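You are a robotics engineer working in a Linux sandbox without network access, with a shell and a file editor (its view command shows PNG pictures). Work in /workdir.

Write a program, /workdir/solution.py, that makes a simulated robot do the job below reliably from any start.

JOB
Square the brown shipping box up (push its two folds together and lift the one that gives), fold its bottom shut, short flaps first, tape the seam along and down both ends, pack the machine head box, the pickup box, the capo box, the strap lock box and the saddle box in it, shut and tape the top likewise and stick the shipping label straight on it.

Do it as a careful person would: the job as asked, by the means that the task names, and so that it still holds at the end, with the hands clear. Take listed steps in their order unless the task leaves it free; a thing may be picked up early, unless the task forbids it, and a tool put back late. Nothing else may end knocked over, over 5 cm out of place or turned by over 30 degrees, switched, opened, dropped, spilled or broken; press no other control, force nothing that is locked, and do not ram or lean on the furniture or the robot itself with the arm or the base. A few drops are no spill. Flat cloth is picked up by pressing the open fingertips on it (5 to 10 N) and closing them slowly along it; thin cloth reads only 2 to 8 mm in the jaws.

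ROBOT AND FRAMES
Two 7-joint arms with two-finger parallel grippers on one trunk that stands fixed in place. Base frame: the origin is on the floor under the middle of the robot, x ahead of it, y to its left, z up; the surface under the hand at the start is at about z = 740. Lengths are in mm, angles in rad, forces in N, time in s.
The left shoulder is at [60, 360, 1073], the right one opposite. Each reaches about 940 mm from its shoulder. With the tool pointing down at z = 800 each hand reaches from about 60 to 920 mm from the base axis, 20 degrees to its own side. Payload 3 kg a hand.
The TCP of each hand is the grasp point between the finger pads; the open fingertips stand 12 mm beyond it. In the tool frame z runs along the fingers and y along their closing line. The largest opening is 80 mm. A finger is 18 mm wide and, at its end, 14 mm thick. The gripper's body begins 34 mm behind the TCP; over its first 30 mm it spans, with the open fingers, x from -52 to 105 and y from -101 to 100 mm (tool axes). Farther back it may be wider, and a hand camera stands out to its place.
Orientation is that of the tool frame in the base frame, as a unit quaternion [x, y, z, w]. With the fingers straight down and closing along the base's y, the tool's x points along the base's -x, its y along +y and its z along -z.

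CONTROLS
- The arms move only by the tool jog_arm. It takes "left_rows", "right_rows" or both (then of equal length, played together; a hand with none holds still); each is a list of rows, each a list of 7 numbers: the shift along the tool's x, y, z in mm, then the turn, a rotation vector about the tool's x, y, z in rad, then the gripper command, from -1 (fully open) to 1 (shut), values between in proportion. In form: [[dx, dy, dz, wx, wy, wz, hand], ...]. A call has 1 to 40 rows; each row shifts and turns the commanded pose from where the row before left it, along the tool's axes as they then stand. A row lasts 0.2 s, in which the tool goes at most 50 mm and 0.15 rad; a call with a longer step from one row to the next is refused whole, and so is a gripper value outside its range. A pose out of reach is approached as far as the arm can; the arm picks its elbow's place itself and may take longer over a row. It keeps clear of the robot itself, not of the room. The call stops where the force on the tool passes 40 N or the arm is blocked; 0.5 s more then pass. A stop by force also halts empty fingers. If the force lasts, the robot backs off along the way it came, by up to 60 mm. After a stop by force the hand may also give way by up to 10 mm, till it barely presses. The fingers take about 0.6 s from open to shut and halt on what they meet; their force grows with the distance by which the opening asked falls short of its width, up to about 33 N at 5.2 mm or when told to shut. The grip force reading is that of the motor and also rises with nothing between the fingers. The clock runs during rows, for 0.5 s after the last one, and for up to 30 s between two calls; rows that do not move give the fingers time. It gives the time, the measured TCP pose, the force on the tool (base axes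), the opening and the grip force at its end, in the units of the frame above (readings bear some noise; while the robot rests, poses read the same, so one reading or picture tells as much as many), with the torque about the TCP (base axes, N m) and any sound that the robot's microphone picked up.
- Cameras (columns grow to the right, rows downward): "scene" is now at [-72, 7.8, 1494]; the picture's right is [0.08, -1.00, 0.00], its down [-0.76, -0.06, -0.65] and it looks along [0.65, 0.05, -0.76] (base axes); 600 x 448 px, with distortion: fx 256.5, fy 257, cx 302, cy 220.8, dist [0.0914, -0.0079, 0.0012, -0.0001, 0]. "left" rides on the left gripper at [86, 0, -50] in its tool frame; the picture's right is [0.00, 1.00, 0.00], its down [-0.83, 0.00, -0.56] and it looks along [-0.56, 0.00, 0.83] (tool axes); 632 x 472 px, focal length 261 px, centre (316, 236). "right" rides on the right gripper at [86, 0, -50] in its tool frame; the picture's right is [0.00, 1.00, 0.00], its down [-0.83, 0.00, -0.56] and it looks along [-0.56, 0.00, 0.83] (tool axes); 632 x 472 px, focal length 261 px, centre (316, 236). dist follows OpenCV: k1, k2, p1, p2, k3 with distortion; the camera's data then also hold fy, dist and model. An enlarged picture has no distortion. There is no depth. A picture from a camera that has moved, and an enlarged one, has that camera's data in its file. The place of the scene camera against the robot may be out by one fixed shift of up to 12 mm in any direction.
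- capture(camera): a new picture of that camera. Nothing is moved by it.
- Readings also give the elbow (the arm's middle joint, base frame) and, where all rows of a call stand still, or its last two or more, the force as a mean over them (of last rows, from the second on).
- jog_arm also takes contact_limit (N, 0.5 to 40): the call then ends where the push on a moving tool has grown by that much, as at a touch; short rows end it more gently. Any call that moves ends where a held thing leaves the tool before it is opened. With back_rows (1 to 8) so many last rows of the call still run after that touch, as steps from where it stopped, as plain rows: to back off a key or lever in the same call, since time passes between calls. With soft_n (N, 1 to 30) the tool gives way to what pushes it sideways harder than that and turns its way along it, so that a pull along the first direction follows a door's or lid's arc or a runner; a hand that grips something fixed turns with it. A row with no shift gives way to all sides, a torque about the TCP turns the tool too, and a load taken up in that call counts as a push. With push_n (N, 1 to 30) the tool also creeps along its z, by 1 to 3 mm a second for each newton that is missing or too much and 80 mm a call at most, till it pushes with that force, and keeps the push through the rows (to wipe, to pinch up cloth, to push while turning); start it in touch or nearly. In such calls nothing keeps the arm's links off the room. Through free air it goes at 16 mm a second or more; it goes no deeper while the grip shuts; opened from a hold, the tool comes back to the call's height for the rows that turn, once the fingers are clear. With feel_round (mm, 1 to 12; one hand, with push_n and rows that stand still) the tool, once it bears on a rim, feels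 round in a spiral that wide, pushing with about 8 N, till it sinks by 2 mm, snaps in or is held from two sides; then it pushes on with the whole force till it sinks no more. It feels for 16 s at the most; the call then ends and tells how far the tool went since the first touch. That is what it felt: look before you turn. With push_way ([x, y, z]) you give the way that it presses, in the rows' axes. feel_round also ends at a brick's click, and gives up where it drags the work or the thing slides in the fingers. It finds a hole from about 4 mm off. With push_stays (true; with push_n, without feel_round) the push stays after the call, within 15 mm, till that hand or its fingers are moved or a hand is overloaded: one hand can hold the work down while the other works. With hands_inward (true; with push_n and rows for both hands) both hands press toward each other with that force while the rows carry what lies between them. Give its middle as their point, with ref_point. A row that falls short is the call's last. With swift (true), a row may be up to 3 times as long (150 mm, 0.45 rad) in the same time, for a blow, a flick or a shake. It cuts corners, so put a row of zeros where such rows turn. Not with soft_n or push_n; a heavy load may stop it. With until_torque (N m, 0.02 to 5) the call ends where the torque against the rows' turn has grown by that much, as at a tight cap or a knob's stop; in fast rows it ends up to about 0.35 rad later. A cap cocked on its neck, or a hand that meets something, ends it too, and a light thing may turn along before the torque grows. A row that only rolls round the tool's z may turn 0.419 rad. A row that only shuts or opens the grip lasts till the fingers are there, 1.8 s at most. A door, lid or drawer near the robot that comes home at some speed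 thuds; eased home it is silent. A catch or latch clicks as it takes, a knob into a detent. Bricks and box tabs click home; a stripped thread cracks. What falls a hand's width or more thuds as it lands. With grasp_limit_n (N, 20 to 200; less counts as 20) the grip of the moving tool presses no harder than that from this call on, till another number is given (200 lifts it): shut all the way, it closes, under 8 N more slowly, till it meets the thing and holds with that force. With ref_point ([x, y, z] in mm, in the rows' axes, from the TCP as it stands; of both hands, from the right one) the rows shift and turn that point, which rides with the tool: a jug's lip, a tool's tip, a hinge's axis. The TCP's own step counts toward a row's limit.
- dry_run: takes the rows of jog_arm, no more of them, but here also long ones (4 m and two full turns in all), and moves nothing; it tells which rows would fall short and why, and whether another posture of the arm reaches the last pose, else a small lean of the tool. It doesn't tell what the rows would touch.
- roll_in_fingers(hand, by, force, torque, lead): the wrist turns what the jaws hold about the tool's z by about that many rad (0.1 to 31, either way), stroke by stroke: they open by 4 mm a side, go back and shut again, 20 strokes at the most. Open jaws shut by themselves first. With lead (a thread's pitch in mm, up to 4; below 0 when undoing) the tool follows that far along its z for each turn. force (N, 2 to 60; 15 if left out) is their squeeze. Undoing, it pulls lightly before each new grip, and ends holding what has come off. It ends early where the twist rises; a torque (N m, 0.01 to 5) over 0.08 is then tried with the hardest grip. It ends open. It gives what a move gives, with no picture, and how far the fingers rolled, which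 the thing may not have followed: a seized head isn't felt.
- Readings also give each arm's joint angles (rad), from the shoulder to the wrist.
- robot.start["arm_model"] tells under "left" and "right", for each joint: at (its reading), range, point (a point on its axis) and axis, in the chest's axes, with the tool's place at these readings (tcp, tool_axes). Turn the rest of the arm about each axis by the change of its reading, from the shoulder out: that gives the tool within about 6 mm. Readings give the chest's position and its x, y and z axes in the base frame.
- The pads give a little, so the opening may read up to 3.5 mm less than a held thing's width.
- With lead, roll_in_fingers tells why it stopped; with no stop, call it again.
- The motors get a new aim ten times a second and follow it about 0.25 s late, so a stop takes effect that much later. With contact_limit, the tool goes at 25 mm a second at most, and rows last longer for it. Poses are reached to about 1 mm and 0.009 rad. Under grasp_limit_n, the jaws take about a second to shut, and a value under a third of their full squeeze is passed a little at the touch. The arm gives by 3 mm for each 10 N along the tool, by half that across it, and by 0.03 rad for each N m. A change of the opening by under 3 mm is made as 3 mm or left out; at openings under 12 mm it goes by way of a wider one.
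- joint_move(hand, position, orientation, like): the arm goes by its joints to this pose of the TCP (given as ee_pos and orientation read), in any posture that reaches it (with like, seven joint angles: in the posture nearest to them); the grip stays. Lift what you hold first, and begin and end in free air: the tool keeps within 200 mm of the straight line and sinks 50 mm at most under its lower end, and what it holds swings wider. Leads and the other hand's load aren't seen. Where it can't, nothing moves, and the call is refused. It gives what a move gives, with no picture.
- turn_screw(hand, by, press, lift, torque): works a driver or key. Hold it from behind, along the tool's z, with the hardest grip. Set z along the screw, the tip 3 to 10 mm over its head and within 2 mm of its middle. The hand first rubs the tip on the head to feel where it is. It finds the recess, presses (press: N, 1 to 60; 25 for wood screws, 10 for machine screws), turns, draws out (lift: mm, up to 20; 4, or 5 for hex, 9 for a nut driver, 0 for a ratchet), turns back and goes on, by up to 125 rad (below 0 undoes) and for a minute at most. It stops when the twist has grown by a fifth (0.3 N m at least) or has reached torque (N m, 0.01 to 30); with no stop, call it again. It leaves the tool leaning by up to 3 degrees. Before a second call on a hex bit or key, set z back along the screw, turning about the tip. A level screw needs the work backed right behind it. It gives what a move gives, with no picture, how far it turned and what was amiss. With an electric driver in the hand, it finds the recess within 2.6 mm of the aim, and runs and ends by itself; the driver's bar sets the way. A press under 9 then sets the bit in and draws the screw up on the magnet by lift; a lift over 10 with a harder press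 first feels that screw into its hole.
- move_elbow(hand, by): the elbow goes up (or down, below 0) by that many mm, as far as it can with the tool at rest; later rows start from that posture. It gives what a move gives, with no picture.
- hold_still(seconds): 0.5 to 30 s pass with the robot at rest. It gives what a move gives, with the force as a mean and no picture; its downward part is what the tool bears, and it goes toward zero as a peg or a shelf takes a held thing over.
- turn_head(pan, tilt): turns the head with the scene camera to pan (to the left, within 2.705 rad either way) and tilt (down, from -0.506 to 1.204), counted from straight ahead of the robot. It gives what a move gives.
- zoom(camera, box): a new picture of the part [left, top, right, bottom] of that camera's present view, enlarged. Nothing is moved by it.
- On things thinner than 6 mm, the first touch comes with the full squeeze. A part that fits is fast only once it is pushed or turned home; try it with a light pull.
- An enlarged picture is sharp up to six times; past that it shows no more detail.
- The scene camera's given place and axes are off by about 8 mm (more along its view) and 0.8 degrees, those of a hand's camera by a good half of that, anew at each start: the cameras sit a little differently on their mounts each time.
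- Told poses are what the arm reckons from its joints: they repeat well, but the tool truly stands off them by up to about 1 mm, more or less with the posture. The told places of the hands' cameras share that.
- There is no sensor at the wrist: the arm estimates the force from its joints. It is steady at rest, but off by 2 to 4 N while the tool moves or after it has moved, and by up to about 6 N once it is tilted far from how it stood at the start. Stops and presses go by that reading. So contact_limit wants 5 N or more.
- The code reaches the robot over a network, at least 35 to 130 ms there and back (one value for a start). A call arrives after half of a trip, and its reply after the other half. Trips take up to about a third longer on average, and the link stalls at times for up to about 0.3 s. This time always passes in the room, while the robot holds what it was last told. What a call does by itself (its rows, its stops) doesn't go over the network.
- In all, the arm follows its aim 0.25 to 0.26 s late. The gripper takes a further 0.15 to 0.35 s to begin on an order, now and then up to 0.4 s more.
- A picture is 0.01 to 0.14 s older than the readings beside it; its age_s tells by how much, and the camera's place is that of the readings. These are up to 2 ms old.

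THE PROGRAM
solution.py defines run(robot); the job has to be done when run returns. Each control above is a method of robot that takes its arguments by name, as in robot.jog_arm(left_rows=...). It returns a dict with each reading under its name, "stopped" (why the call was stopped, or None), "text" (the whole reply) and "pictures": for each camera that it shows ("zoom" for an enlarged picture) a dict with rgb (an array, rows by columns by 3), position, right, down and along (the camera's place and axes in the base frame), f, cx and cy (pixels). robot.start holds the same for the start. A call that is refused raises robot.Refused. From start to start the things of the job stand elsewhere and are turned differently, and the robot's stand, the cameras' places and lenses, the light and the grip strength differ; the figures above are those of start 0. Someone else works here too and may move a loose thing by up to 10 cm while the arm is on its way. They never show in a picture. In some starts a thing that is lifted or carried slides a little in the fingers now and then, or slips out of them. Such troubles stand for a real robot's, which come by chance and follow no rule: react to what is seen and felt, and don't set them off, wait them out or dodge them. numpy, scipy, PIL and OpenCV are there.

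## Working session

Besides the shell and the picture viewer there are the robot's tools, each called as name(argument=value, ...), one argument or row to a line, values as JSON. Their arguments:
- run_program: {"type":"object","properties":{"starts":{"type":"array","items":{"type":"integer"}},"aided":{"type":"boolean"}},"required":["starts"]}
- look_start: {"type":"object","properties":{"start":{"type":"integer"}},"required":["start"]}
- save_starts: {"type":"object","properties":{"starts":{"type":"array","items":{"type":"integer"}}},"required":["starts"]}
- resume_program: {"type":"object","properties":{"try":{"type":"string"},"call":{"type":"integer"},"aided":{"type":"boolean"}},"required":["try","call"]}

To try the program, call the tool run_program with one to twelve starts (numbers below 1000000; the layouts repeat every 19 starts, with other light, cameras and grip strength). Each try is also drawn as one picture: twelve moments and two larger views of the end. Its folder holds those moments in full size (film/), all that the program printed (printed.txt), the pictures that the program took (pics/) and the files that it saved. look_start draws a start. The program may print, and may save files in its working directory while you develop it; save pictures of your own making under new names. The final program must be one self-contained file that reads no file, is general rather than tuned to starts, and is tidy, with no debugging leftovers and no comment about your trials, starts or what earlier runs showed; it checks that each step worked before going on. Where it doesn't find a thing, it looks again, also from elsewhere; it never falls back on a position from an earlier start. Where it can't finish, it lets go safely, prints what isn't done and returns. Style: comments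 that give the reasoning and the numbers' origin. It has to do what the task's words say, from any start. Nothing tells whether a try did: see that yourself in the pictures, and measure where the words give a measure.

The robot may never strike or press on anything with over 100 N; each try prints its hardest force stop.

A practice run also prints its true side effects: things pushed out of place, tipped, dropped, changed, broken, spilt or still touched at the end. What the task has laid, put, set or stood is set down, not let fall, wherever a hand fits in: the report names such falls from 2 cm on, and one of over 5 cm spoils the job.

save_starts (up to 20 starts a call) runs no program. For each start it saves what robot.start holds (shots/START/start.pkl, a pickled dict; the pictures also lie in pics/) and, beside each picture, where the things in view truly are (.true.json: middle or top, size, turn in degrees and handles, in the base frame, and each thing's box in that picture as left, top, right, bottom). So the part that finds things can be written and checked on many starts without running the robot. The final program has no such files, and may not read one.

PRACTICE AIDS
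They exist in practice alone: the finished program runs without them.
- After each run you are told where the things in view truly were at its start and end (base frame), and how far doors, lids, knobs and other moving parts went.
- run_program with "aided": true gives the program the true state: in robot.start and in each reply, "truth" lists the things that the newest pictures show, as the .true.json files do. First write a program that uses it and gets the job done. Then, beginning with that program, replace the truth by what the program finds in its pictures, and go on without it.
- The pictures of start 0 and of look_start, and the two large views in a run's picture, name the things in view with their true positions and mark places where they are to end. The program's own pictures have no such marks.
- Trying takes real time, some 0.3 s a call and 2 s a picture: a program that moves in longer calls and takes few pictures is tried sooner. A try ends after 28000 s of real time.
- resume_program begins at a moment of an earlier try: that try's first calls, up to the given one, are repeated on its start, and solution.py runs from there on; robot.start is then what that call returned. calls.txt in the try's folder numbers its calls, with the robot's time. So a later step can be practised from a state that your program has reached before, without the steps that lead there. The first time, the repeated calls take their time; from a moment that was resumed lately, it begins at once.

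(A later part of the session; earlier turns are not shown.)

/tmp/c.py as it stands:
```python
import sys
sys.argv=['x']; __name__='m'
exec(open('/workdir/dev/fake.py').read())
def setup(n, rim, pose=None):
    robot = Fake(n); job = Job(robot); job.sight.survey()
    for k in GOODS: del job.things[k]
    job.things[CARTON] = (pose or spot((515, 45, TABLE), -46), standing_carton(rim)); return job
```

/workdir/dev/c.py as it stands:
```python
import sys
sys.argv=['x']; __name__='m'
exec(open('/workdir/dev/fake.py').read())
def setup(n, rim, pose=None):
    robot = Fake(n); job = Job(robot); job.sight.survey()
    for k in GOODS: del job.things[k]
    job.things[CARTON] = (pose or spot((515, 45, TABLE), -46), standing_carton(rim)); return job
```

run_program(
  starts=[92,93,94,95,96,97,98,99],
  aided=true,
)

```text
start 92: the program ran to its end; ended at 1114 s after 708 calls; force stops 0; side effects: none; picture: runs/103_start92/film.png
truly, at the start (base frame, mm): brown shipping box middle [596.0, 218.0, 742.0], turned -63.0 degrees; machine head box middle [630.0, 425.0, 759.0], turned -127.0 degrees; brown shipping box inside top [557.0, 198.0, 829.0], turned -63.0 degrees; pickup box middle [520.0, 476.0, 758.0], turned 89.0 degrees; capo box middle [787.0, 535.0, 754.0], turned 16.0 degrees; strap lock box middle [733.0, 437.0, 755.0], turned 74.0 degrees; saddle box middle [832.0, 310.0, 752.0], turned 115.0 degrees; shipping label middle [894.0, -311.0, 815.0], turned -117.0 degrees; brown shipping box back bottom flap middle [589.0, 22.0, 752.0], turned to 0.0 degrees (shut 90.0, open 0.0); brown shipping box back wall middle [674.0, 64.0, 752.0], turned to 178.0 degrees (shut 90.0, open 0.0); red tape gun middle [647.0, -200.0, 769.0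], turned -18.0 degrees; brown shipping box front bottom flap middle [512.0, 175.0, 742.0], turned to 0.0 degrees (shut 90.0, open 0.0); brown shipping box back top flap middle [758.0, 107.0, 752.0], turned to 0.0 degrees (shut 90.0, open 0.0); brown shipping box left bottom flap middle [503.0, 203.0, 749.0], turned to 0.0 degrees (shut 90.0, open 0.0); brown shipping box left wall middle [583.0, 244.0, 749.0], turned to 2.0 degrees (shut 90.0, open 0.0); brown shipping box left top flap middle [664.0, 284.0, 749.0], turned to 0.0 degrees (shut 90.0, open 0.0)
truly, at the end (base frame, mm): brown shipping box middle [494.0, -8.0, 792.0], turned 125.0 degrees; machine head box middle [510.0, 105.0, 766.0], turned 28.0 degrees; brown shipping box inside top [566.0, 43.0, 748.0], turned 125.0 degrees; pickup box middle [604.0, -37.0, 765.0], turned -143.0 degrees; capo box middle [554.0, 40.0, 757.0], turned -146.0 degrees; strap lock box middle [558.0, 39.0, 786.0], turned -146.0 degrees; saddle box middle [556.0, 39.0, 814.0], turned -145.0 degrees; shipping label middle [542.0, 22.0, 845.0], turned 36.0 degrees
truly, parts that move: brown shipping box back bottom flap turns from 90 (shut) to 0 (open) degrees: 0 at the start, -11.9 to 90.3 on the way, 90 at the end; brown shipping box back wall turns from 90 (shut) to 0 (open) degrees: 178 at the start, 80.3 to 178 on the way, 91.5 at the end; brown shipping box front bottom flap turns from 90 (shut) to 0 (open) degrees: 0 at the start, -0.2 to 90.3 on the way, 90 at the end; brown shipping box back top flap turns from 90 (shut) to 0 (open) degrees: 0 at the start, -2.3 to 90.3 on the way, 90.2 at the end; brown shipping box left bottom flap turns from 90 (shut) to 0 (open) degrees: 0 at the start, -0.1 to 90.1 on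 the way, 89.7 at the end; brown shipping box left wall turns from 90 (shut) to 0 (open) degrees: 2 at the start, 2 to 99.7 on the way, 88.5 at the end; brown shipping box left top flap turns from 90 (shut) to 0 (open) degrees: 0 at the start, -1.3 to 90 on the way, 89.9 at the end; brown shipping box front top flap turns from 90 (shut) to 0 (open) degrees: 0 at the start, -0.4 to 90.3 on the way, 90.2 at the end
survey benc 852 91 -0.2 (0.95) cart [0. 1.] 0.5 (0.99) leaf 1005 222 -85.4 (0.96) tape [ 0.5 -0.7] -0.1 (0.89) labe [1.3 1.1] 0.7 (0.94) mach [-1.3 -1.2] 0.4 (0.66) pick [-2.3 -0.5] -0.1 (0.82) capo [-0.7 -2.7] -0.4 (0.86) stra [-2.3 -0.4] 1.0 (0.86) sadd [-0.8  1.4] 0.8 (0.79)
#266 Could not turn it over: the carton has not swung into line between the hands.
#425 Could not pack the capo box: stopped in row 1 (left hand): the force on the tool changed by as much as was asked; the commanded pose now lies on the row's line, as far along as the tool got.

start 93: the program ran to its end; ended at 1085 s after 702 calls; force stops 0; side effects: none; picture: runs/103_start93/film.png
truly, at the start (base frame, mm): brown shipping box middle [435.0, 171.0, 742.0], turned -90.0 degrees; machine head box middle [517.0, 427.0, 759.0], turned 6.0 degrees; brown shipping box inside top [390.0, 171.0, 829.0], turned -90.0 degrees; pickup box middle [394.0, 384.0, 758.0], turned 89.0 degrees; capo box middle [661.0, 376.0, 754.0], turned -173.0 degrees; strap lock box middle [610.0, 221.0, 755.0], turned 104.0 degrees; saddle box middle [696.0, 219.0, 752.0], turned -55.0 degrees; shipping label middle [580.0, -380.0, 815.0], turned -90.0 degrees; brown shipping box back top flap middle [529.0, -1.0, 752.0], turned to 0.0 degrees (shut 90.0, open 0.0); brown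 shipping box back wall middle [435.0, -1.0, 752.0], turned to 178.0 degrees (shut 90.0, open 0.0); brown shipping box front top flap middle [529.0, 171.0, 742.0], turned to 0.0 degrees (shut 90.0, open 0.0); brown shipping box left top flap middle [526.0, 200.0, 749.0], turned to 0.0 degrees (shut 90.0, open 0.0); red tape gun middle [448.0, -216.0, 769.0], turned 2.0 degrees; brown shipping box back bottom flap middle [341.0, -1.0, 752.0], turned to 0.0 degrees (shut 90.0, open 0.0); brown shipping box left wall middle [435.0, 200.0, 749.0], turned to 2.0 degrees (shut 90.0, open 0.0); brown shipping box left bottom flap middle [345.0, 200.0, 749.0], turned to 0.0 degrees (shut 90.0, open 0.0)
truly, at the end (base frame, mm): brown shipping box middle [449.0, -21.0, 792.0], turned 134.0 degrees; machine head box middle [435.0, 91.0, 766.0], turned -136.0 degrees; brown shipping box inside top [512.0, 40.0, 748.0], turned 134.0 degrees; pickup box middle [585.0, -4.0, 765.0], turned 43.0 degrees; capo box middle [501.0, 33.0, 757.0], turned 44.0 degrees; strap lock box middle [502.0, 31.0, 786.0], turned -136.0 degrees; saddle box middle [503.0, 31.0, 814.0], turned 44.0 degrees; shipping label middle [491.0, 21.0, 845.0], turned 44.0 degrees; brown shipping box right top flap middle [461.0, 93.0, 839.0], turned to 89.9 degrees (shut 90.0, open 0.0)
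truly, parts that move: brown shipping box back top flap turns from 90 (shut) to 0 (open) degrees: 0 at the start, 0 to 90.3 on the way, 90.2 at the end; brown shipping box back wall turns from 90 (shut) to 0 (open) degrees: 178 at the start, 79.8 to 178 on the way, 90.4 at the end; brown shipping box front top flap turns from 90 (shut) to 0 (open) degrees: 0 at the start, 0 to 90.3 on the way, 90.2 at the end; brown shipping box left top flap turns from 90 (shut) to 0 (open) degrees: 0 at the start, -0.5 to 90 on the way, 89.9 at the end; brown shipping box back bottom flap turns from 90 (shut) to 0 (open) degrees: 0 at the start, -9.6 to 90.3 on the way, 90 at the end; brown shipping box left wall turns from 90 (shut) to 0 (open) degrees: 2 at the start, 2 to 100.2 on the way, 89.6 at the end; brown shipping box left bottom flap turns from 90 (shut) to 0 (open) degrees: 0 at the start, 0 to 90.3 on the way, 89.7 at the end; brown shipping box front bottom flap turns from 90 (shut) to 0 (open) degrees: 0 at the start, -0.4 to 90.3 on the way, 90 at the end
survey benc 652 42 -0.2 (0.98) cart [-0.3  0.1] 0.2 (1.00) leaf 775 128 -90.2 (0.99) tape [ 1.  -1.1] 0.2 (0.83) labe [ 1.9 -0.7] 0.2 (0.87) mach [-0.1 -2.3] -0.7 (0.75) pick [-1.2 -0.4] 0.1 (0.87) capo [-0.  -2.1] -0.5 (0.85) stra [-1.2  0.7] 0.3 (0.74) sadd [-0.9  1.6] 0.1 (0.80)

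start 94: the program ran to its end; ended at 1030 s after 663 calls; force stops 0; side effects: none; picture: runs/103_start94/film.png
truly, at the start (base frame, mm): brown shipping box middle [600.0, 176.0, 742.0], turned -78.0 degrees; machine head box middle [629.0, 375.0, 759.0], turned -90.0 degrees; brown shipping box inside top [557.0, 166.0, 829.0], turned -78.0 degrees; pickup box middle [488.0, 454.0, 758.0], turned -96.0 degrees; capo box middle [729.0, 457.0, 754.0], turned 81.0 degrees; strap lock box middle [829.0, 322.0, 755.0], turned 127.0 degrees; saddle box middle [867.0, 141.0, 752.0], turned 34.0 degrees; shipping label middle [901.0, -388.0, 815.0], turned -92.0 degrees; red tape gun middle [672.0, -199.0, 769.0], turned 18.0 degrees; brown shipping box back wall middle [637.0, 8.0, 752.0], turned to 178.0 degrees (shut 90.0, open 0.0); brown shipping box back bottom flap middle [545.0, -12.0, 752.0], turned to 0.0 degrees (shut 90.0, open 0.0); brown shipping box back top flap middle [729.0, 28.0, 752.0], turned to 0.0 degrees (shut 90.0, open 0.0); brown shipping box left wall middle [594.0, 204.0, 749.0], turned to 2.0 degrees (shut 90.0, open 0.0); brown shipping box front bottom flap middle [508.0, 156.0, 742.0], turned to 0.0 degrees (shut 90.0, open 0.0); brown shipping box front top flap middle [693.0, 196.0, 742.0], turned to 0.0 degrees (shut 90.0, open 0.0); brown shipping box left bottom flap middle [506.0, 185.0, 749.0], turned to 0.0 degrees (shut 90.0, open 0.0)
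truly, at the end (base frame, mm): brown shipping box middle [506.0, -11.0, 792.0], turned 125.0 degrees; machine head box middle [510.0, 102.0, 766.0], turned 35.0 degrees; brown shipping box inside top [578.0, 39.0, 748.0], turned 125.0 degrees; pickup box middle [604.0, -46.0, 765.0], turned 34.0 degrees; capo box middle [562.0, 33.0, 757.0], turned -146.0 degrees; strap lock box middle [564.0, 32.0, 786.0], turned -146.0 degrees; saddle box middle [564.0, 32.0, 814.0], turned -147.0 degrees; shipping label middle [554.0, 23.0, 845.0], turned 35.0 degrees
truly, parts that move: brown shipping box back wall turns from 90 (shut) to 0 (open) degrees: 178 at the start, 79.8 to 178 on the way, 91.5 at the end; brown shipping box back bottom flap turns from 90 (shut) to 0 (open) degrees: 0 at the start, -8.2 to 90.3 on the way, 90 at the end; brown shipping box back top flap turns from 90 (shut) to 0 (open) degrees: 0 at the start, -0.2 to 90.3 on the way, 90.2 at the end; brown shipping box left wall turns from 90 (shut) to 0 (open) degrees: 2 at the start, 2 to 100.2 on the way, 88.5 at the end; brown shipping box front bottom flap turns from 90 (shut) to 0 (open) degrees: 0 at the start, -0.1 to 90.3 on the way, 90 at the end; brown shipping box front top flap turns from 90 (shut) to 0 (open) degrees: 0 at the start, -0.6 to 90.3 on the way, 90.2 at the end; brown shipping box left bottom flap turns from 90 (shut) to 0 (open) degrees: 0 at the start, 0 to 90.4 on the way, 89.7 at the end; brown shipping box left top flap turns from 90 (shut) to 0 (open) degrees: 0 at the start, -1.1 to 90 on the way, 89.9 at the end
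survey benc 852 42 0.2 (0.90) cart [-2.4 -0.3] -0.4 (0.99) leaf 986 124 -84.3 (0.98) tape [-1.6  0.2] -0.8 (0.87) labe [-2. -1.] 0.2 (0.91) mach [-3.3  2.2] 0.1 (0.86) pick [ -4.2 -23. ] -0.0 (0.23) capo [-2.6  1.4] -0.4 (0.83) stra [-0.4  2. ] -0.3 (0.89) sadd [-0.7  0.1] -0.1 (0.78)

start 95: the program ran to its end; ended at 565 s after 325 calls; force stops 0; side effects: none; picture: runs/103_start95/film.png
truly, at the start (base frame, mm): brown shipping box middle [506.0, 141.0, 742.0], turned -83.0 degrees; machine head box middle [596.0, 389.0, 759.0], turned 7.0 degrees; brown shipping box inside top [462.0, 136.0, 829.0], turned -83.0 degrees; pickup box middle [367.0, 341.0, 758.0], turned -40.0 degrees; capo box middle [478.0, 414.0, 754.0], turned -96.0 degrees; strap lock box middle [774.0, 234.0, 755.0], turned -43.0 degrees; saddle box middle [742.0, 114.0, 752.0], turned -127.0 degrees; shipping label middle [761.0, -362.0, 815.0], turned -118.0 degrees; brown shipping box back top flap middle [621.0, -18.0, 752.0], turned to 0.0 degrees (shut 90.0, open 0.0); brown shipping box back wall middle [527.0, -29.0, 752.0], turned to 178.0 degrees (shut 90.0, open 0.0); red tape gun middle [565.0, -212.0, 769.0], turned -1.0 degrees; brown shipping box front top flap middle [600.0, 153.0, 742.0], turned to 0.0 degrees (shut 90.0, open 0.0); brown shipping box back bottom flap middle [434.0, -41.0, 752.0], turned to 0.0 degrees (shut 90.0, open 0.0); brown shipping box left top flap middle [592.0, 181.0, 749.0], turned to 0.0 degrees (shut 90.0, open 0.0); brown shipping box left wall middle [503.0, 170.0, 749.0], turned to 2.0 degrees (shut 90.0, open 0.0); brown shipping box left bottom flap middle [413.0, 159.0, 749.0], turned to 0.0 degrees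 (shut 90.0, open 0.0)
truly, at the end (base frame, mm): brown shipping box middle [461.0, -21.0, 877.0], turned -42.0 degrees; machine head box middle [596.0, 389.0, 759.0], turned 7.0 degrees; brown shipping box inside top [520.0, 45.0, 922.0], turned -42.0 degrees; pickup box middle [367.0, 341.0, 758.0], turned -40.0 degrees; capo box middle [478.0, 414.0, 754.0], turned -96.0 degrees; strap lock box middle [774.0, 234.0, 755.0], turned -43.0 degrees; saddle box middle [742.0, 114.0, 752.0], turned -127.0 degrees; shipping label middle [761.0, -362.0, 815.0], turned -118.0 degrees; brown shipping box left bottom flap middle [466.0, 93.0, 926.0], turned to 87.2 degrees (shut 90.0, open 0.0); brown shipping box left wall middle [434.0, 122.0, 877.0], turned to 89.4 degrees (shut 90.0, open 0.0); brown shipping box back bottom flap middle [560.0, 88.0, 961.0], turned to 41.6 degrees (shut 90.0, open 0.0); brown shipping box front bottom flap middle [481.0, 1.0, 961.0], turned to 41.5 degrees (shut 90.0, open 0.0)
truly, parts that move: brown shipping box back top flap turns from 90 (shut) to 0 (open) degrees: 0 at the start, -0.3 to 1.4 on the way, 1.3 at the end; brown shipping box back wall turns from 90 (shut) to 0 (open) degrees: 178 at the start, 80.7 to 178 on the way, 90.6 at the end; brown shipping box front top flap turns from 90 (shut) to 0 (open) degrees: 0 at the start, 0 to 1.4 on the way, 0.9 at the end; brown shipping box back bottom flap turns from 90 (shut) to 0 (open) degrees: 0 at the start, -8.1 to 87.4 on the way, 41.6 at the end; brown shipping box left top flap turns from 90 (shut) to 0 (open) degrees: 0 at the start, -1.2 to 0 on the way, -1.1 at the end; brown shipping box left wall turns from 90 (shut) to 0 (open) degrees: 2 at the start, 2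 to 99.3 on the way, 89.4 at the end; brown shipping box left bottom flap turns from 90 (shut) to 0 (open) degrees: 0 at the start, 0 to 90.7 on the way, 87.2 at the end; brown shipping box front bottom flap turns from 90 (shut) to 0 (open) degrees: 0 at the start, -0.3 to 87.1 on the way, 41.5 at the end
survey benc 703 43 -0.2 (0.96) cart [ 0.9 -1.8] 0.1 (1.00) leaf 860 109 -97.2 (0.97) tape [-1.3 -2.1] 0.1 (0.90) labe [ 1.1 -1.3] 0.4 (0.95) mach [ 1.1 -1.7] -0.1 (0.72) pick [-1.8 -1.2] 0.1 (0.66) capo [ 0.3 -1.9] 0.5 (0.87) stra [1.2 0.2] 0.5 (0.94) sadd [ 0.8 -0.6] 0.5 (0.80)
#195 Could not tape its bottom: no posture of the arms serves for the move.
#234 Could not tape its bottom: no posture of the arms serves for the move.
#274 Could not tape its bottom: no posture of the arms serves for the move.
#313 Could not tape its bottom: no posture of the arms serves for the move.
FAILED step 6

start 96: the program ran to its end; ended at 577 s after 369 calls; force stops 0; side effects: none; picture: runs/103_start96/film.png
truly, at the start (base frame, mm): brown shipping box middle [463.0, 150.0, 742.0], turned -107.0 degrees; machine head box middle [660.0, 321.0, 759.0], turned 85.0 degrees; brown shipping box inside top [421.0, 163.0, 829.0], turned -107.0 degrees; pickup box middle [325.0, 374.0, 758.0], turned -93.0 degrees; capo box middle [446.0, 464.0, 754.0], turned 168.0 degrees; strap lock box middle [560.0, 340.0, 755.0], turned 90.0 degrees; saddle box middle [460.0, 362.0, 752.0], turned 95.0 degrees; shipping label middle [696.0, -353.0, 815.0], turned -79.0 degrees; brown shipping box back top flap middle [505.0, -41.0, 752.0], turned to 0.0 degrees (shut 90.0, open 0.0); brown shipping box front top flap middle [554.0, 123.0, 742.0], turned to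 0.0 degrees (shut 90.0, open 0.0); brown shipping box left top flap middle [558.0, 152.0, 749.0], turned to 0.0 degrees (shut 90.0, open 0.0); brown shipping box back wall middle [414.0, -14.0, 752.0], turned to 178.0 degrees (shut 90.0, open 0.0); brown shipping box left wall middle [472.0, 178.0, 749.0], turned to 2.0 degrees (shut 90.0, open 0.0); brown shipping box back bottom flap middle [324.0, 13.0, 752.0], turned to 0.0 degrees (shut 90.0, open 0.0); brown shipping box left bottom flap middle [385.0, 204.0, 749.0], turned to 0.0 degrees (shut 90.0, open 0.0); brown shipping box front bottom flap middle [373.0, 177.0, 742.0], turned to 0.0 degrees (shut 90.0, open 0.0)
truly, at the end (base frame, mm): brown shipping box middle [458.0, -14.0, 877.0], turned -46.0 degrees; machine head box middle [660.0, 321.0, 759.0], turned 85.0 degrees; brown shipping box inside top [522.0, 47.0, 922.0], turned -46.0 degrees; pickup box middle [325.0, 374.0, 758.0], turned -93.0 degrees; capo box middle [446.0, 464.0, 754.0], turned 168.0 degrees; strap lock box middle [560.0, 340.0, 755.0], turned 90.0 degrees; saddle box middle [460.0, 362.0, 752.0], turned 95.0 degrees; shipping label middle [696.0, -353.0, 815.0], turned -79.0 degrees; brown shipping box left bottom flap middle [471.0, 100.0, 924.0], turned to 90.0 degrees (shut 90.0, open 0.0); brown shipping box left wall middle [441.0, 131.0, 877.0], turned to 89.8 degrees (shut 90.0, open 0.0); brown shipping box back bottom flap middle [554.0, 77.0, 928.0], turned to 90.3 degrees (shut 90.0, open 0.0)
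truly, parts that move: brown shipping box back top flap turns from 90 (shut) to 0 (open) degrees: 0 at the start, -0.3 to 2.5 on the way, 2.3 at the end; brown shipping box front top flap turns from 90 (shut) to 0 (open) degrees: 0 at the start, -0.3 to 1.5 on the way, -0.3 at the end; brown shipping box left top flap turns from 90 (shut) to 0 (open) degrees: 0 at the start, -1.2 to 0 on the way, -1.2 at the end; brown shipping box back wall turns from 90 (shut) to 0 (open) degrees: 178 at the start, 80.3 to 178 on the way, 90.2 at the end; brown shipping box left wall turns from 90 (shut) to 0 (open) degrees: 2 at the start, 2 to 99.7 on the way, 89.8 at the end; brown shipping box back bottom flap turns from 90 (shut) to 0 (open) degrees: 0 at the start, -8.1 to 90.3 on the way, 90.3 at the end; brown shipping box left bottom flap turns from 90 (shut) to 0 (open) degrees: 0 at the start, -0.1 to 90.4 on the way, 90 at the end; brown shipping box front bottom flap turns from 90 (shut) to 0 (open) degrees: 0 at the start, -0.1 to 90.3 on the way, 90.2 at the end
survey benc 652 42 -0.1 (0.95) cart [ 0.  -1.5] -0.2 (1.00) leaf 775 211 -107.3 (0.90) tape [-0.4 -1. ] 0.2 (0.91) labe [ 0.8 -0.3] 0.8 (0.96) mach [-1.6 -1.1] 0.5 (0.78) pick [-1.7 -0.7] 0.3 (0.78) capo [-0.9  1.8] 0.1 (0.91) stra [-1.1 -0.1] 0.4 (0.88) sadd [-1.4 -0. ] -0.1 (0.89)
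#243 Could not tape its bottom: stopped (right hand): the held thing left the tool; the commanded pose is now the measured one.
#285 Could not tape its bottom: the tape gun is not to be seen.
#325 Could not tape its bottom: the tape gun is not to be seen.
#365 Could not tape its bottom: the tape gun is not to be seen.
FAILED step 6

start 97: the program ran to its end; ended at 1035 s after 654 calls; force stops 0; side effects: none; picture: runs/103_start97/film.png
truly, at the start (base frame, mm): machine head box middle [453.0, 470.0, 759.0], turned -93.0 degrees; brown shipping box inside top [415.0, 265.0, 829.0], turned -100.0 degrees; pickup box middle [362.0, 564.0, 758.0], turned 108.0 degrees; capo box middle [572.0, 526.0, 754.0], turned 76.0 degrees; strap lock box middle [672.0, 427.0, 755.0], turned -145.0 degrees; saddle box middle [748.0, 289.0, 752.0], turned -82.0 degrees; shipping label middle [744.0, -273.0, 815.0], turned -112.0 degrees; brown shipping box back top flap middle [521.0, 71.0, 752.0], turned to 0.0 degrees (shut 90.0, open 0.0); brown shipping box back wall middle [428.0, 88.0, 752.0], turned to 178.0 degrees (shut 90.0, open 0.0); brown shipping box back bottom flap middle [335.0, 105.0, 752.0], turned to 0.0 degrees (shut 90.0, open 0.0); red tape gun middle [512.0, -154.0, 769.0], turned -5.0 degrees; brown shipping box front top flap middle [551.0, 240.0, 742.0], turned to 0.0 degrees (shut 90.0, open 0.0); brown shipping box left top flap middle [553.0, 269.0, 749.0], turned to 0.0 degrees (shut 90.0, open 0.0); brown shipping box left wall middle [464.0, 286.0, 749.0], turned to 2.0 degrees (shut 90.0, open 0.0); brown shipping box left bottom flap middle [375.0, 302.0, 749.0], turned to 0.0 degrees (shut 90.0, open 0.0);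 brown shipping box front bottom flap middle [366.0, 274.0, 742.0], turned to 0.0 degrees (shut 90.0, open 0.0)
truly, at the end (base frame, mm): brown shipping box middle [448.0, -16.0, 792.0], turned 134.0 degrees; machine head box middle [442.0, 98.0, 766.0], turned 40.0 degrees; brown shipping box inside top [512.0, 45.0, 748.0], turned 134.0 degrees; pickup box middle [554.0, -36.0, 765.0], turned -137.0 degrees; capo box middle [500.0, 38.0, 757.0], turned -136.0 degrees; strap lock box middle [503.0, 36.0, 786.0], turned 44.0 degrees; saddle box middle [503.0, 37.0, 814.0], turned 44.0 degrees; shipping label middle [491.0, 23.0, 845.0], turned 44.0 degrees; brown shipping box right top flap middle [461.0, 98.0, 839.0], turned to 89.9 degrees (shut 90.0, open 0.0)
truly, parts that move: brown shipping box back top flap turns from 90 (shut) to 0 (open) degrees: 0 at the start, 0 to 90.3 on the way, 90.2 at the end; brown shipping box back wall turns from 90 (shut) to 0 (open) degrees: 178 at the start, 80.3 to 178 on the way, 90.5 at the end; brown shipping box back bottom flap turns from 90 (shut) to 0 (open) degrees: 0 at the start, -9.4 to 90.3 on the way, 90 at the end; brown shipping box front top flap turns from 90 (shut) to 0 (open) degrees: 0 at the start, -0.5 to 90.3 on the way, 90.2 at the end; brown shipping box left top flap turns from 90 (shut) to 0 (open) degrees: 0 at the start, -0.5 to 90 on the way, 89.9 at the end; brown shipping box left wall turns from 90 (shut) to 0 (open) degrees: 2 at the start, 2 to 99.7 on the way, 89.5 at the end; brown shipping box left bottom flap turns from 90 (shut) to 0 (open) degrees: 0 at the start, 0 to 90.6 on the way, 89.7 at the end; brown shipping box front bottom flap turns from 90 (shut) to 0 (open) degrees: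 0 at the start, 0 to 90.3 on the way, 90 at the end
survey benc 702 142 -0.1 (0.90) cart [-0.7  1.2] 0.5 (1.00) leaf 855 214 -89.5 (0.99) tape [ 0.9 -1.4] -0.3 (0.84) labe [1.8 0. ] 0.6 (0.93) mach [-1.7 -0.1] 0.1 (0.82) pick [-1.5 -0.3] -0.1 (0.78) capo [-1.5 -0.1] -0.0 (0.74) stra [-1.  -1.3] -0.1 (0.83) sadd [-1.5  1.1] 0.5 (0.78)
#437 Could not pack the saddle box: the saddle box is not in the fingers.

start 98: the program ran to its end; ended at 1210 s after 778 calls; force stops 0; side effects: none; picture: runs/103_start98/film.png
truly, at the start (base frame, mm): brown shipping box middle [535.0, 171.0, 742.0], turned -90.0 degrees; machine head box middle [510.0, 380.0, 759.0], turned -86.0 degrees; brown shipping box inside top [490.0, 171.0, 829.0], turned -90.0 degrees; pickup box middle [407.0, 358.0, 758.0], turned 89.0 degrees; capo box middle [626.0, 448.0, 754.0], turned -21.0 degrees; strap lock box middle [722.0, 413.0, 755.0], turned -74.0 degrees; saddle box middle [731.0, 27.0, 752.0], turned -78.0 degrees; shipping label middle [680.0, -380.0, 815.0], turned -90.0 degrees; brown shipping box back bottom flap middle [441.0, -1.0, 752.0], turned to 0.0 degrees (shut 90.0, open 0.0); brown shipping box right bottom flap middle [445.0, -30.0, 745.0], turned to -0.0 degrees (shut 90.0, open 0.0); brown shipping box back wall middle [535.0, -1.0, 752.0], turned to 178.0 degrees (shut 90.0, open 0.0); brown shipping box left bottom flap middle [445.0, 200.0, 749.0], turned to 0.0 degrees (shut 90.0, open 0.0); red tape gun middle [549.0, -216.0, 769.0], turned 2.0 degrees; brown shipping box left wall middle [535.0, 200.0, 749.0], turned to 2.0 degrees (shut 90.0, open 0.0); brown shipping box back top flap middle [629.0, -1.0, 752.0], turned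 to 0.0 degrees (shut 90.0, open 0.0); brown shipping box front bottom flap middle [441.0, 171.0, 742.0], turned to 0.0 degrees (shut 90.0, open 0.0)
truly, at the end (base frame, mm): brown shipping box middle [451.0, -19.0, 792.0], turned 134.0 degrees; machine head box middle [440.0, 95.0, 766.0], turned 44.0 degrees; brown shipping box inside top [514.0, 42.0, 748.0], turned 134.0 degrees; pickup box middle [589.0, -3.0, 765.0], turned 43.0 degrees; capo box middle [504.0, 35.0, 757.0], turned 43.0 degrees; strap lock box middle [505.0, 33.0, 786.0], turned -136.0 degrees; saddle box middle [505.0, 34.0, 814.0], turned 44.0 degrees; shipping label middle [497.0, 20.0, 845.0], turned 44.0 degrees; brown shipping box right top flap middle [463.0, 95.0, 839.0], turned to 89.9 degrees (shut 90.0, open 0.0)
truly, parts that move: brown shipping box back bottom flap turns from 90 (shut) to 0 (open) degrees: 0 at the start, -9.4 to 90.3 on the way, 90 at the end; brown shipping box right bottom flap turns from 90 (shut) to 0 (open) degrees: -0 at the start, -0 to 90.4 on the way, 89.7 at the end; brown shipping box back wall turns from 90 (shut) to 0 (open) degrees: 178 at the start, 80.1 to 178 on the way, 90.2 at the end; brown shipping box left bottom flap turns from 90 (shut) to 0 (open) degrees: 0 at the start, 0 to 90.5 on the way, 89.7 at the end; brown shipping box left wall turns from 90 (shut) to 0 (open) degrees: 2 at the start, 2 to 99.9 on the way, 89.8 at the end; brown shipping box back top flap turns from 90 (shut) to 0 (open) degrees: 0 at the start, -0.3 to 90.3 on the way, 90.2 at the end; brown shipping box front bottom flap turns from 90 (shut) to 0 (open) degrees: 0 at the start, -0.1 to 90.3 on the way, 90 at the end; brown shipping box left top flap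 turns from 90 (shut) to 0 (open) degrees: 0 at the start, -1.3 to 90 on the way, 89.9 at the end
survey benc 752 43 -0.1 (0.97) cart [ 0.3 -0.4] 0.1 (1.00) leaf 876 130 -90.1 (0.97) tape [-0.9 -1.7] 0.0 (0.87) labe [ 1.  -1.8] 0.2 (0.89) mach [-0.7 -0.4] 0.2 (0.86) pick [-0.4 -0.9] -0.1 (0.73) capo [-0.8  0.7] -0.0 (0.89) stra [1.  0.1] -1.1 (0.84) sadd [0.5 0.5] 0.5 (0.76)
#189 Could not tape its bottom: no posture of the arms serves for the move.
#221 Could not tape its bottom: no posture of the arms serves for the move.
#253 Could not tape its bottom: no posture of the arms serves for the move.

start 99: the program ran to its end; ended at 988 s after 655 calls; force stops 0; side effects: none; picture: runs/103_start99/film.png
truly, at the start (base frame, mm): brown shipping box middle [535.0, 171.0, 742.0], turned -90.0 degrees; machine head box middle [512.0, 434.0, 759.0], turned 79.0 degrees; brown shipping box inside top [490.0, 171.0, 829.0], turned -90.0 degrees; pickup box middle [399.0, 355.0, 758.0], turned 1.0 degrees; capo box middle [590.0, 375.0, 754.0], turned -92.0 degrees; strap lock box middle [669.0, 386.0, 755.0], turned -107.0 degrees; saddle box middle [809.0, 172.0, 752.0], turned -24.0 degrees; shipping label middle [680.0, -380.0, 815.0], turned -90.0 degrees; brown shipping box left bottom flap middle [445.0, 200.0, 749.0], turned to 0.0 degrees (shut 90.0, open 0.0); brown shipping box left wall middle [535.0, 200.0, 749.0], turned to 2.0 degrees (shut 90.0, open 0.0); brown shipping box front bottom flap middle [441.0, 171.0, 742.0], turned to 0.0 degrees (shut 90.0, open 0.0); brown shipping box back wall middle [535.0, -1.0, 752.0], turned to 178.0 degrees (shut 90.0, open 0.0); brown shipping box back bottom flap middle [441.0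, -1.0, 752.0], turned to 0.0 degrees (shut 90.0, open 0.0); brown shipping box back top flap middle [629.0, -1.0, 752.0], turned to 0.0 degrees (shut 90.0, open 0.0); red tape gun middle [548.0, -216.0, 769.0], turned 2.0 degrees; brown shipping box left top flap middle [626.0, 200.0, 749.0], turned to 0.0 degrees (shut 90.0, open 0.0)
truly, at the end (base frame, mm): brown shipping box middle [452.0, -21.0, 792.0], turned 134.0 degrees; machine head box middle [438.0, 91.0, 766.0], turned -136.0 degrees; brown shipping box inside top [515.0, 40.0, 748.0], turned 134.0 degrees; pickup box middle [555.0, -39.0, 765.0], turned -136.0 degrees; capo box middle [502.0, 32.0, 757.0], turned 44.0 degrees; strap lock box middle [504.0, 29.0, 786.0], turned 44.0 degrees; saddle box middle [505.0, 31.0, 814.0], turned 44.0 degrees; shipping label middle [499.0, 16.0, 845.0], turned 45.0 degrees; brown shipping box right top flap middle [464.0, 93.0, 839.0], turned to 89.9 degrees (shut 90.0, open 0.0)
truly, parts that move: brown shipping box left bottom flap turns from 90 (shut) to 0 (open) degrees: 0 at the start, 0 to 90.4 on the way, 89.7 at the end; brown shipping box left wall turns from 90 (shut) to 0 (open) degrees: 2 at the start, 2 to 99.8 on the way, 89.3 at the end; brown shipping box front bottom flap turns from 90 (shut) to 0 (open) degrees: 0 at the start, -0.2 to 90.3 on the way, 90 at the end; brown shipping box back wall turns from 90 (shut) to 0 (open) degrees: 178 at the start, 80.2 to 178 on the way, 90.7 at the end; brown shipping box back bottom flap turns from 90 (shut) to 0 (open) degrees: 0 at the start, -9.6 to 90.3 on the way, 90 at the end; brown shipping box back top flap turns from 90 (shut) to 0 (open) degrees: 0 at the start, -0.3 to 90.3 on the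 way, 90.2 at the end; brown shipping box left top flap turns from 90 (shut) to 0 (open) degrees: 0 at the start, -1.2 to 90 on the way, 89.9 at the end; brown shipping box front top flap turns from 90 (shut) to 0 (open) degrees: 0 at the start, -0.4 to 90.3 on the way, 90.2 at the end
survey benc 753 43 0.2 (0.91) cart [-1.4 -0.5] -0.2 (1.00) leaf 874 130 -89.8 (0.97) tape [-2.8 -0.6] -0.3 (0.86) labe [-1.7 -1.2] -0.1 (0.85) mach [-3.2  0.7] -0.4 (0.72) pick [ -0.6 -34.5] -0.6 (0.34) capo [-1.9  1. ] -0.5 (0.86) stra [-1.8  0.8] 0.1 (0.87) sadd [0.1 0.4] -1.8 (0.83)
#343 Could not pack the pickup box: stopped in row 1 (left hand): the force on the tool changed by as much as was asked; the commanded pose now lies on the row's line, as far along as the tool got.
```

```bash
cd /workdir && ls src dev && wc -l src/*.py && cat mk.sh && cat dev/brief.sh && cat dev/revive.py
```

```text
dev:
brief.sh
c.py
data.py
ed.py
ends.py
faces.py
fake.py
hand.py
last.sh
layout_truth.json
layouts.py
logs.py
looks.py
mont.py
ortho.py
pics.py
replay.py
revive.py
smoke.py
study.py
survey_rec.py
tape_base.py
truth.py
vis.py
world.py

src:
a_geom.py
b_arm.py
c_rig.py
d_things.py
e_sight.py
f_moves.py
g_job.py
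h_run.py
   156 src/a_geom.py
   410 src/b_arm.py
   227 src/c_rig.py
   108 src/d_things.py
   433 src/e_sight.py
   366 src/f_moves.py
   651 src/g_job.py
     9 src/h_run.py
  2360 total
#!/bin/bash
# ./mk.sh 'python lines' : development build with the harness;  ./mk.sh final : the plain program
cd /workdir
if [ "$1" == final ]; then cat src/*.py > solution.py; else (cat src/*.py dev/world.py dev/truth.py; for a in "$@"; do if [ -f "$a" ]; then cat "$a"; else echo "$a"; fi; done) > solution.py; fi
python3 -m py_compile solution.py; date
#!/bin/bash
# dev/brief.sh RUN : the unusual lines of each trace
for d in /workdir/runs/$1_start*; do echo "--- $(basename $d) $(grep -c . $d/trace.txt)"; grep -h "Could not\|leant\|REFUSED\|UNSEEN\|FAILED\|thud\|Traceback\|askew" $d/trace.txt | cut -c1-170 | head -${2:-8}; done
"""a Job on the kinematic fake in the state of a run: job = revive('093_start60', step, call)"""
exec(open('/workdir/dev/c.py').read()); exec(open('/workdir/dev/logs.py').read())
_src = open('/workdir/dev/truth.py').read(); exec(_src[_src.index('def rich'):_src.index('def true_carton')])
def revive(run, step, call=None):
    d = '/workdir/runs/' + run; st = rich(pickle.load(open(d + '/step_%02d.pkl' % step, 'rb'))); robot = Fake(st['layout']); robot.start = dict(st['start'])
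    robot.arms = {h: Arm(robot.start['arm_model'][h], np.array(robot.start['chest position'])) for h in HANDS}
    job = Job(robot); g = job.rig; job.things.update(st['things']); g.room.wall, g.room.front, g.jaws = st['wall'], st['front'], st['jaws']; job.__dict__.update(st['job'])
    r = [x[2] for x in readings(d, 0, call or st['n']) if not isinstance(x[2], str) and 'left_joint angles' in x[2]][-1]
    for h in HANDS: robot.q[h] = np.array(r[h + '_joint angles']); robot.w[h] = g.jaws[h] = r[h + '_grip_width']; robot.aim[h] = g.aim[h] = robot.arms[h].pose(robot.q[h])
    g.reply = robot.reply(); return job
```

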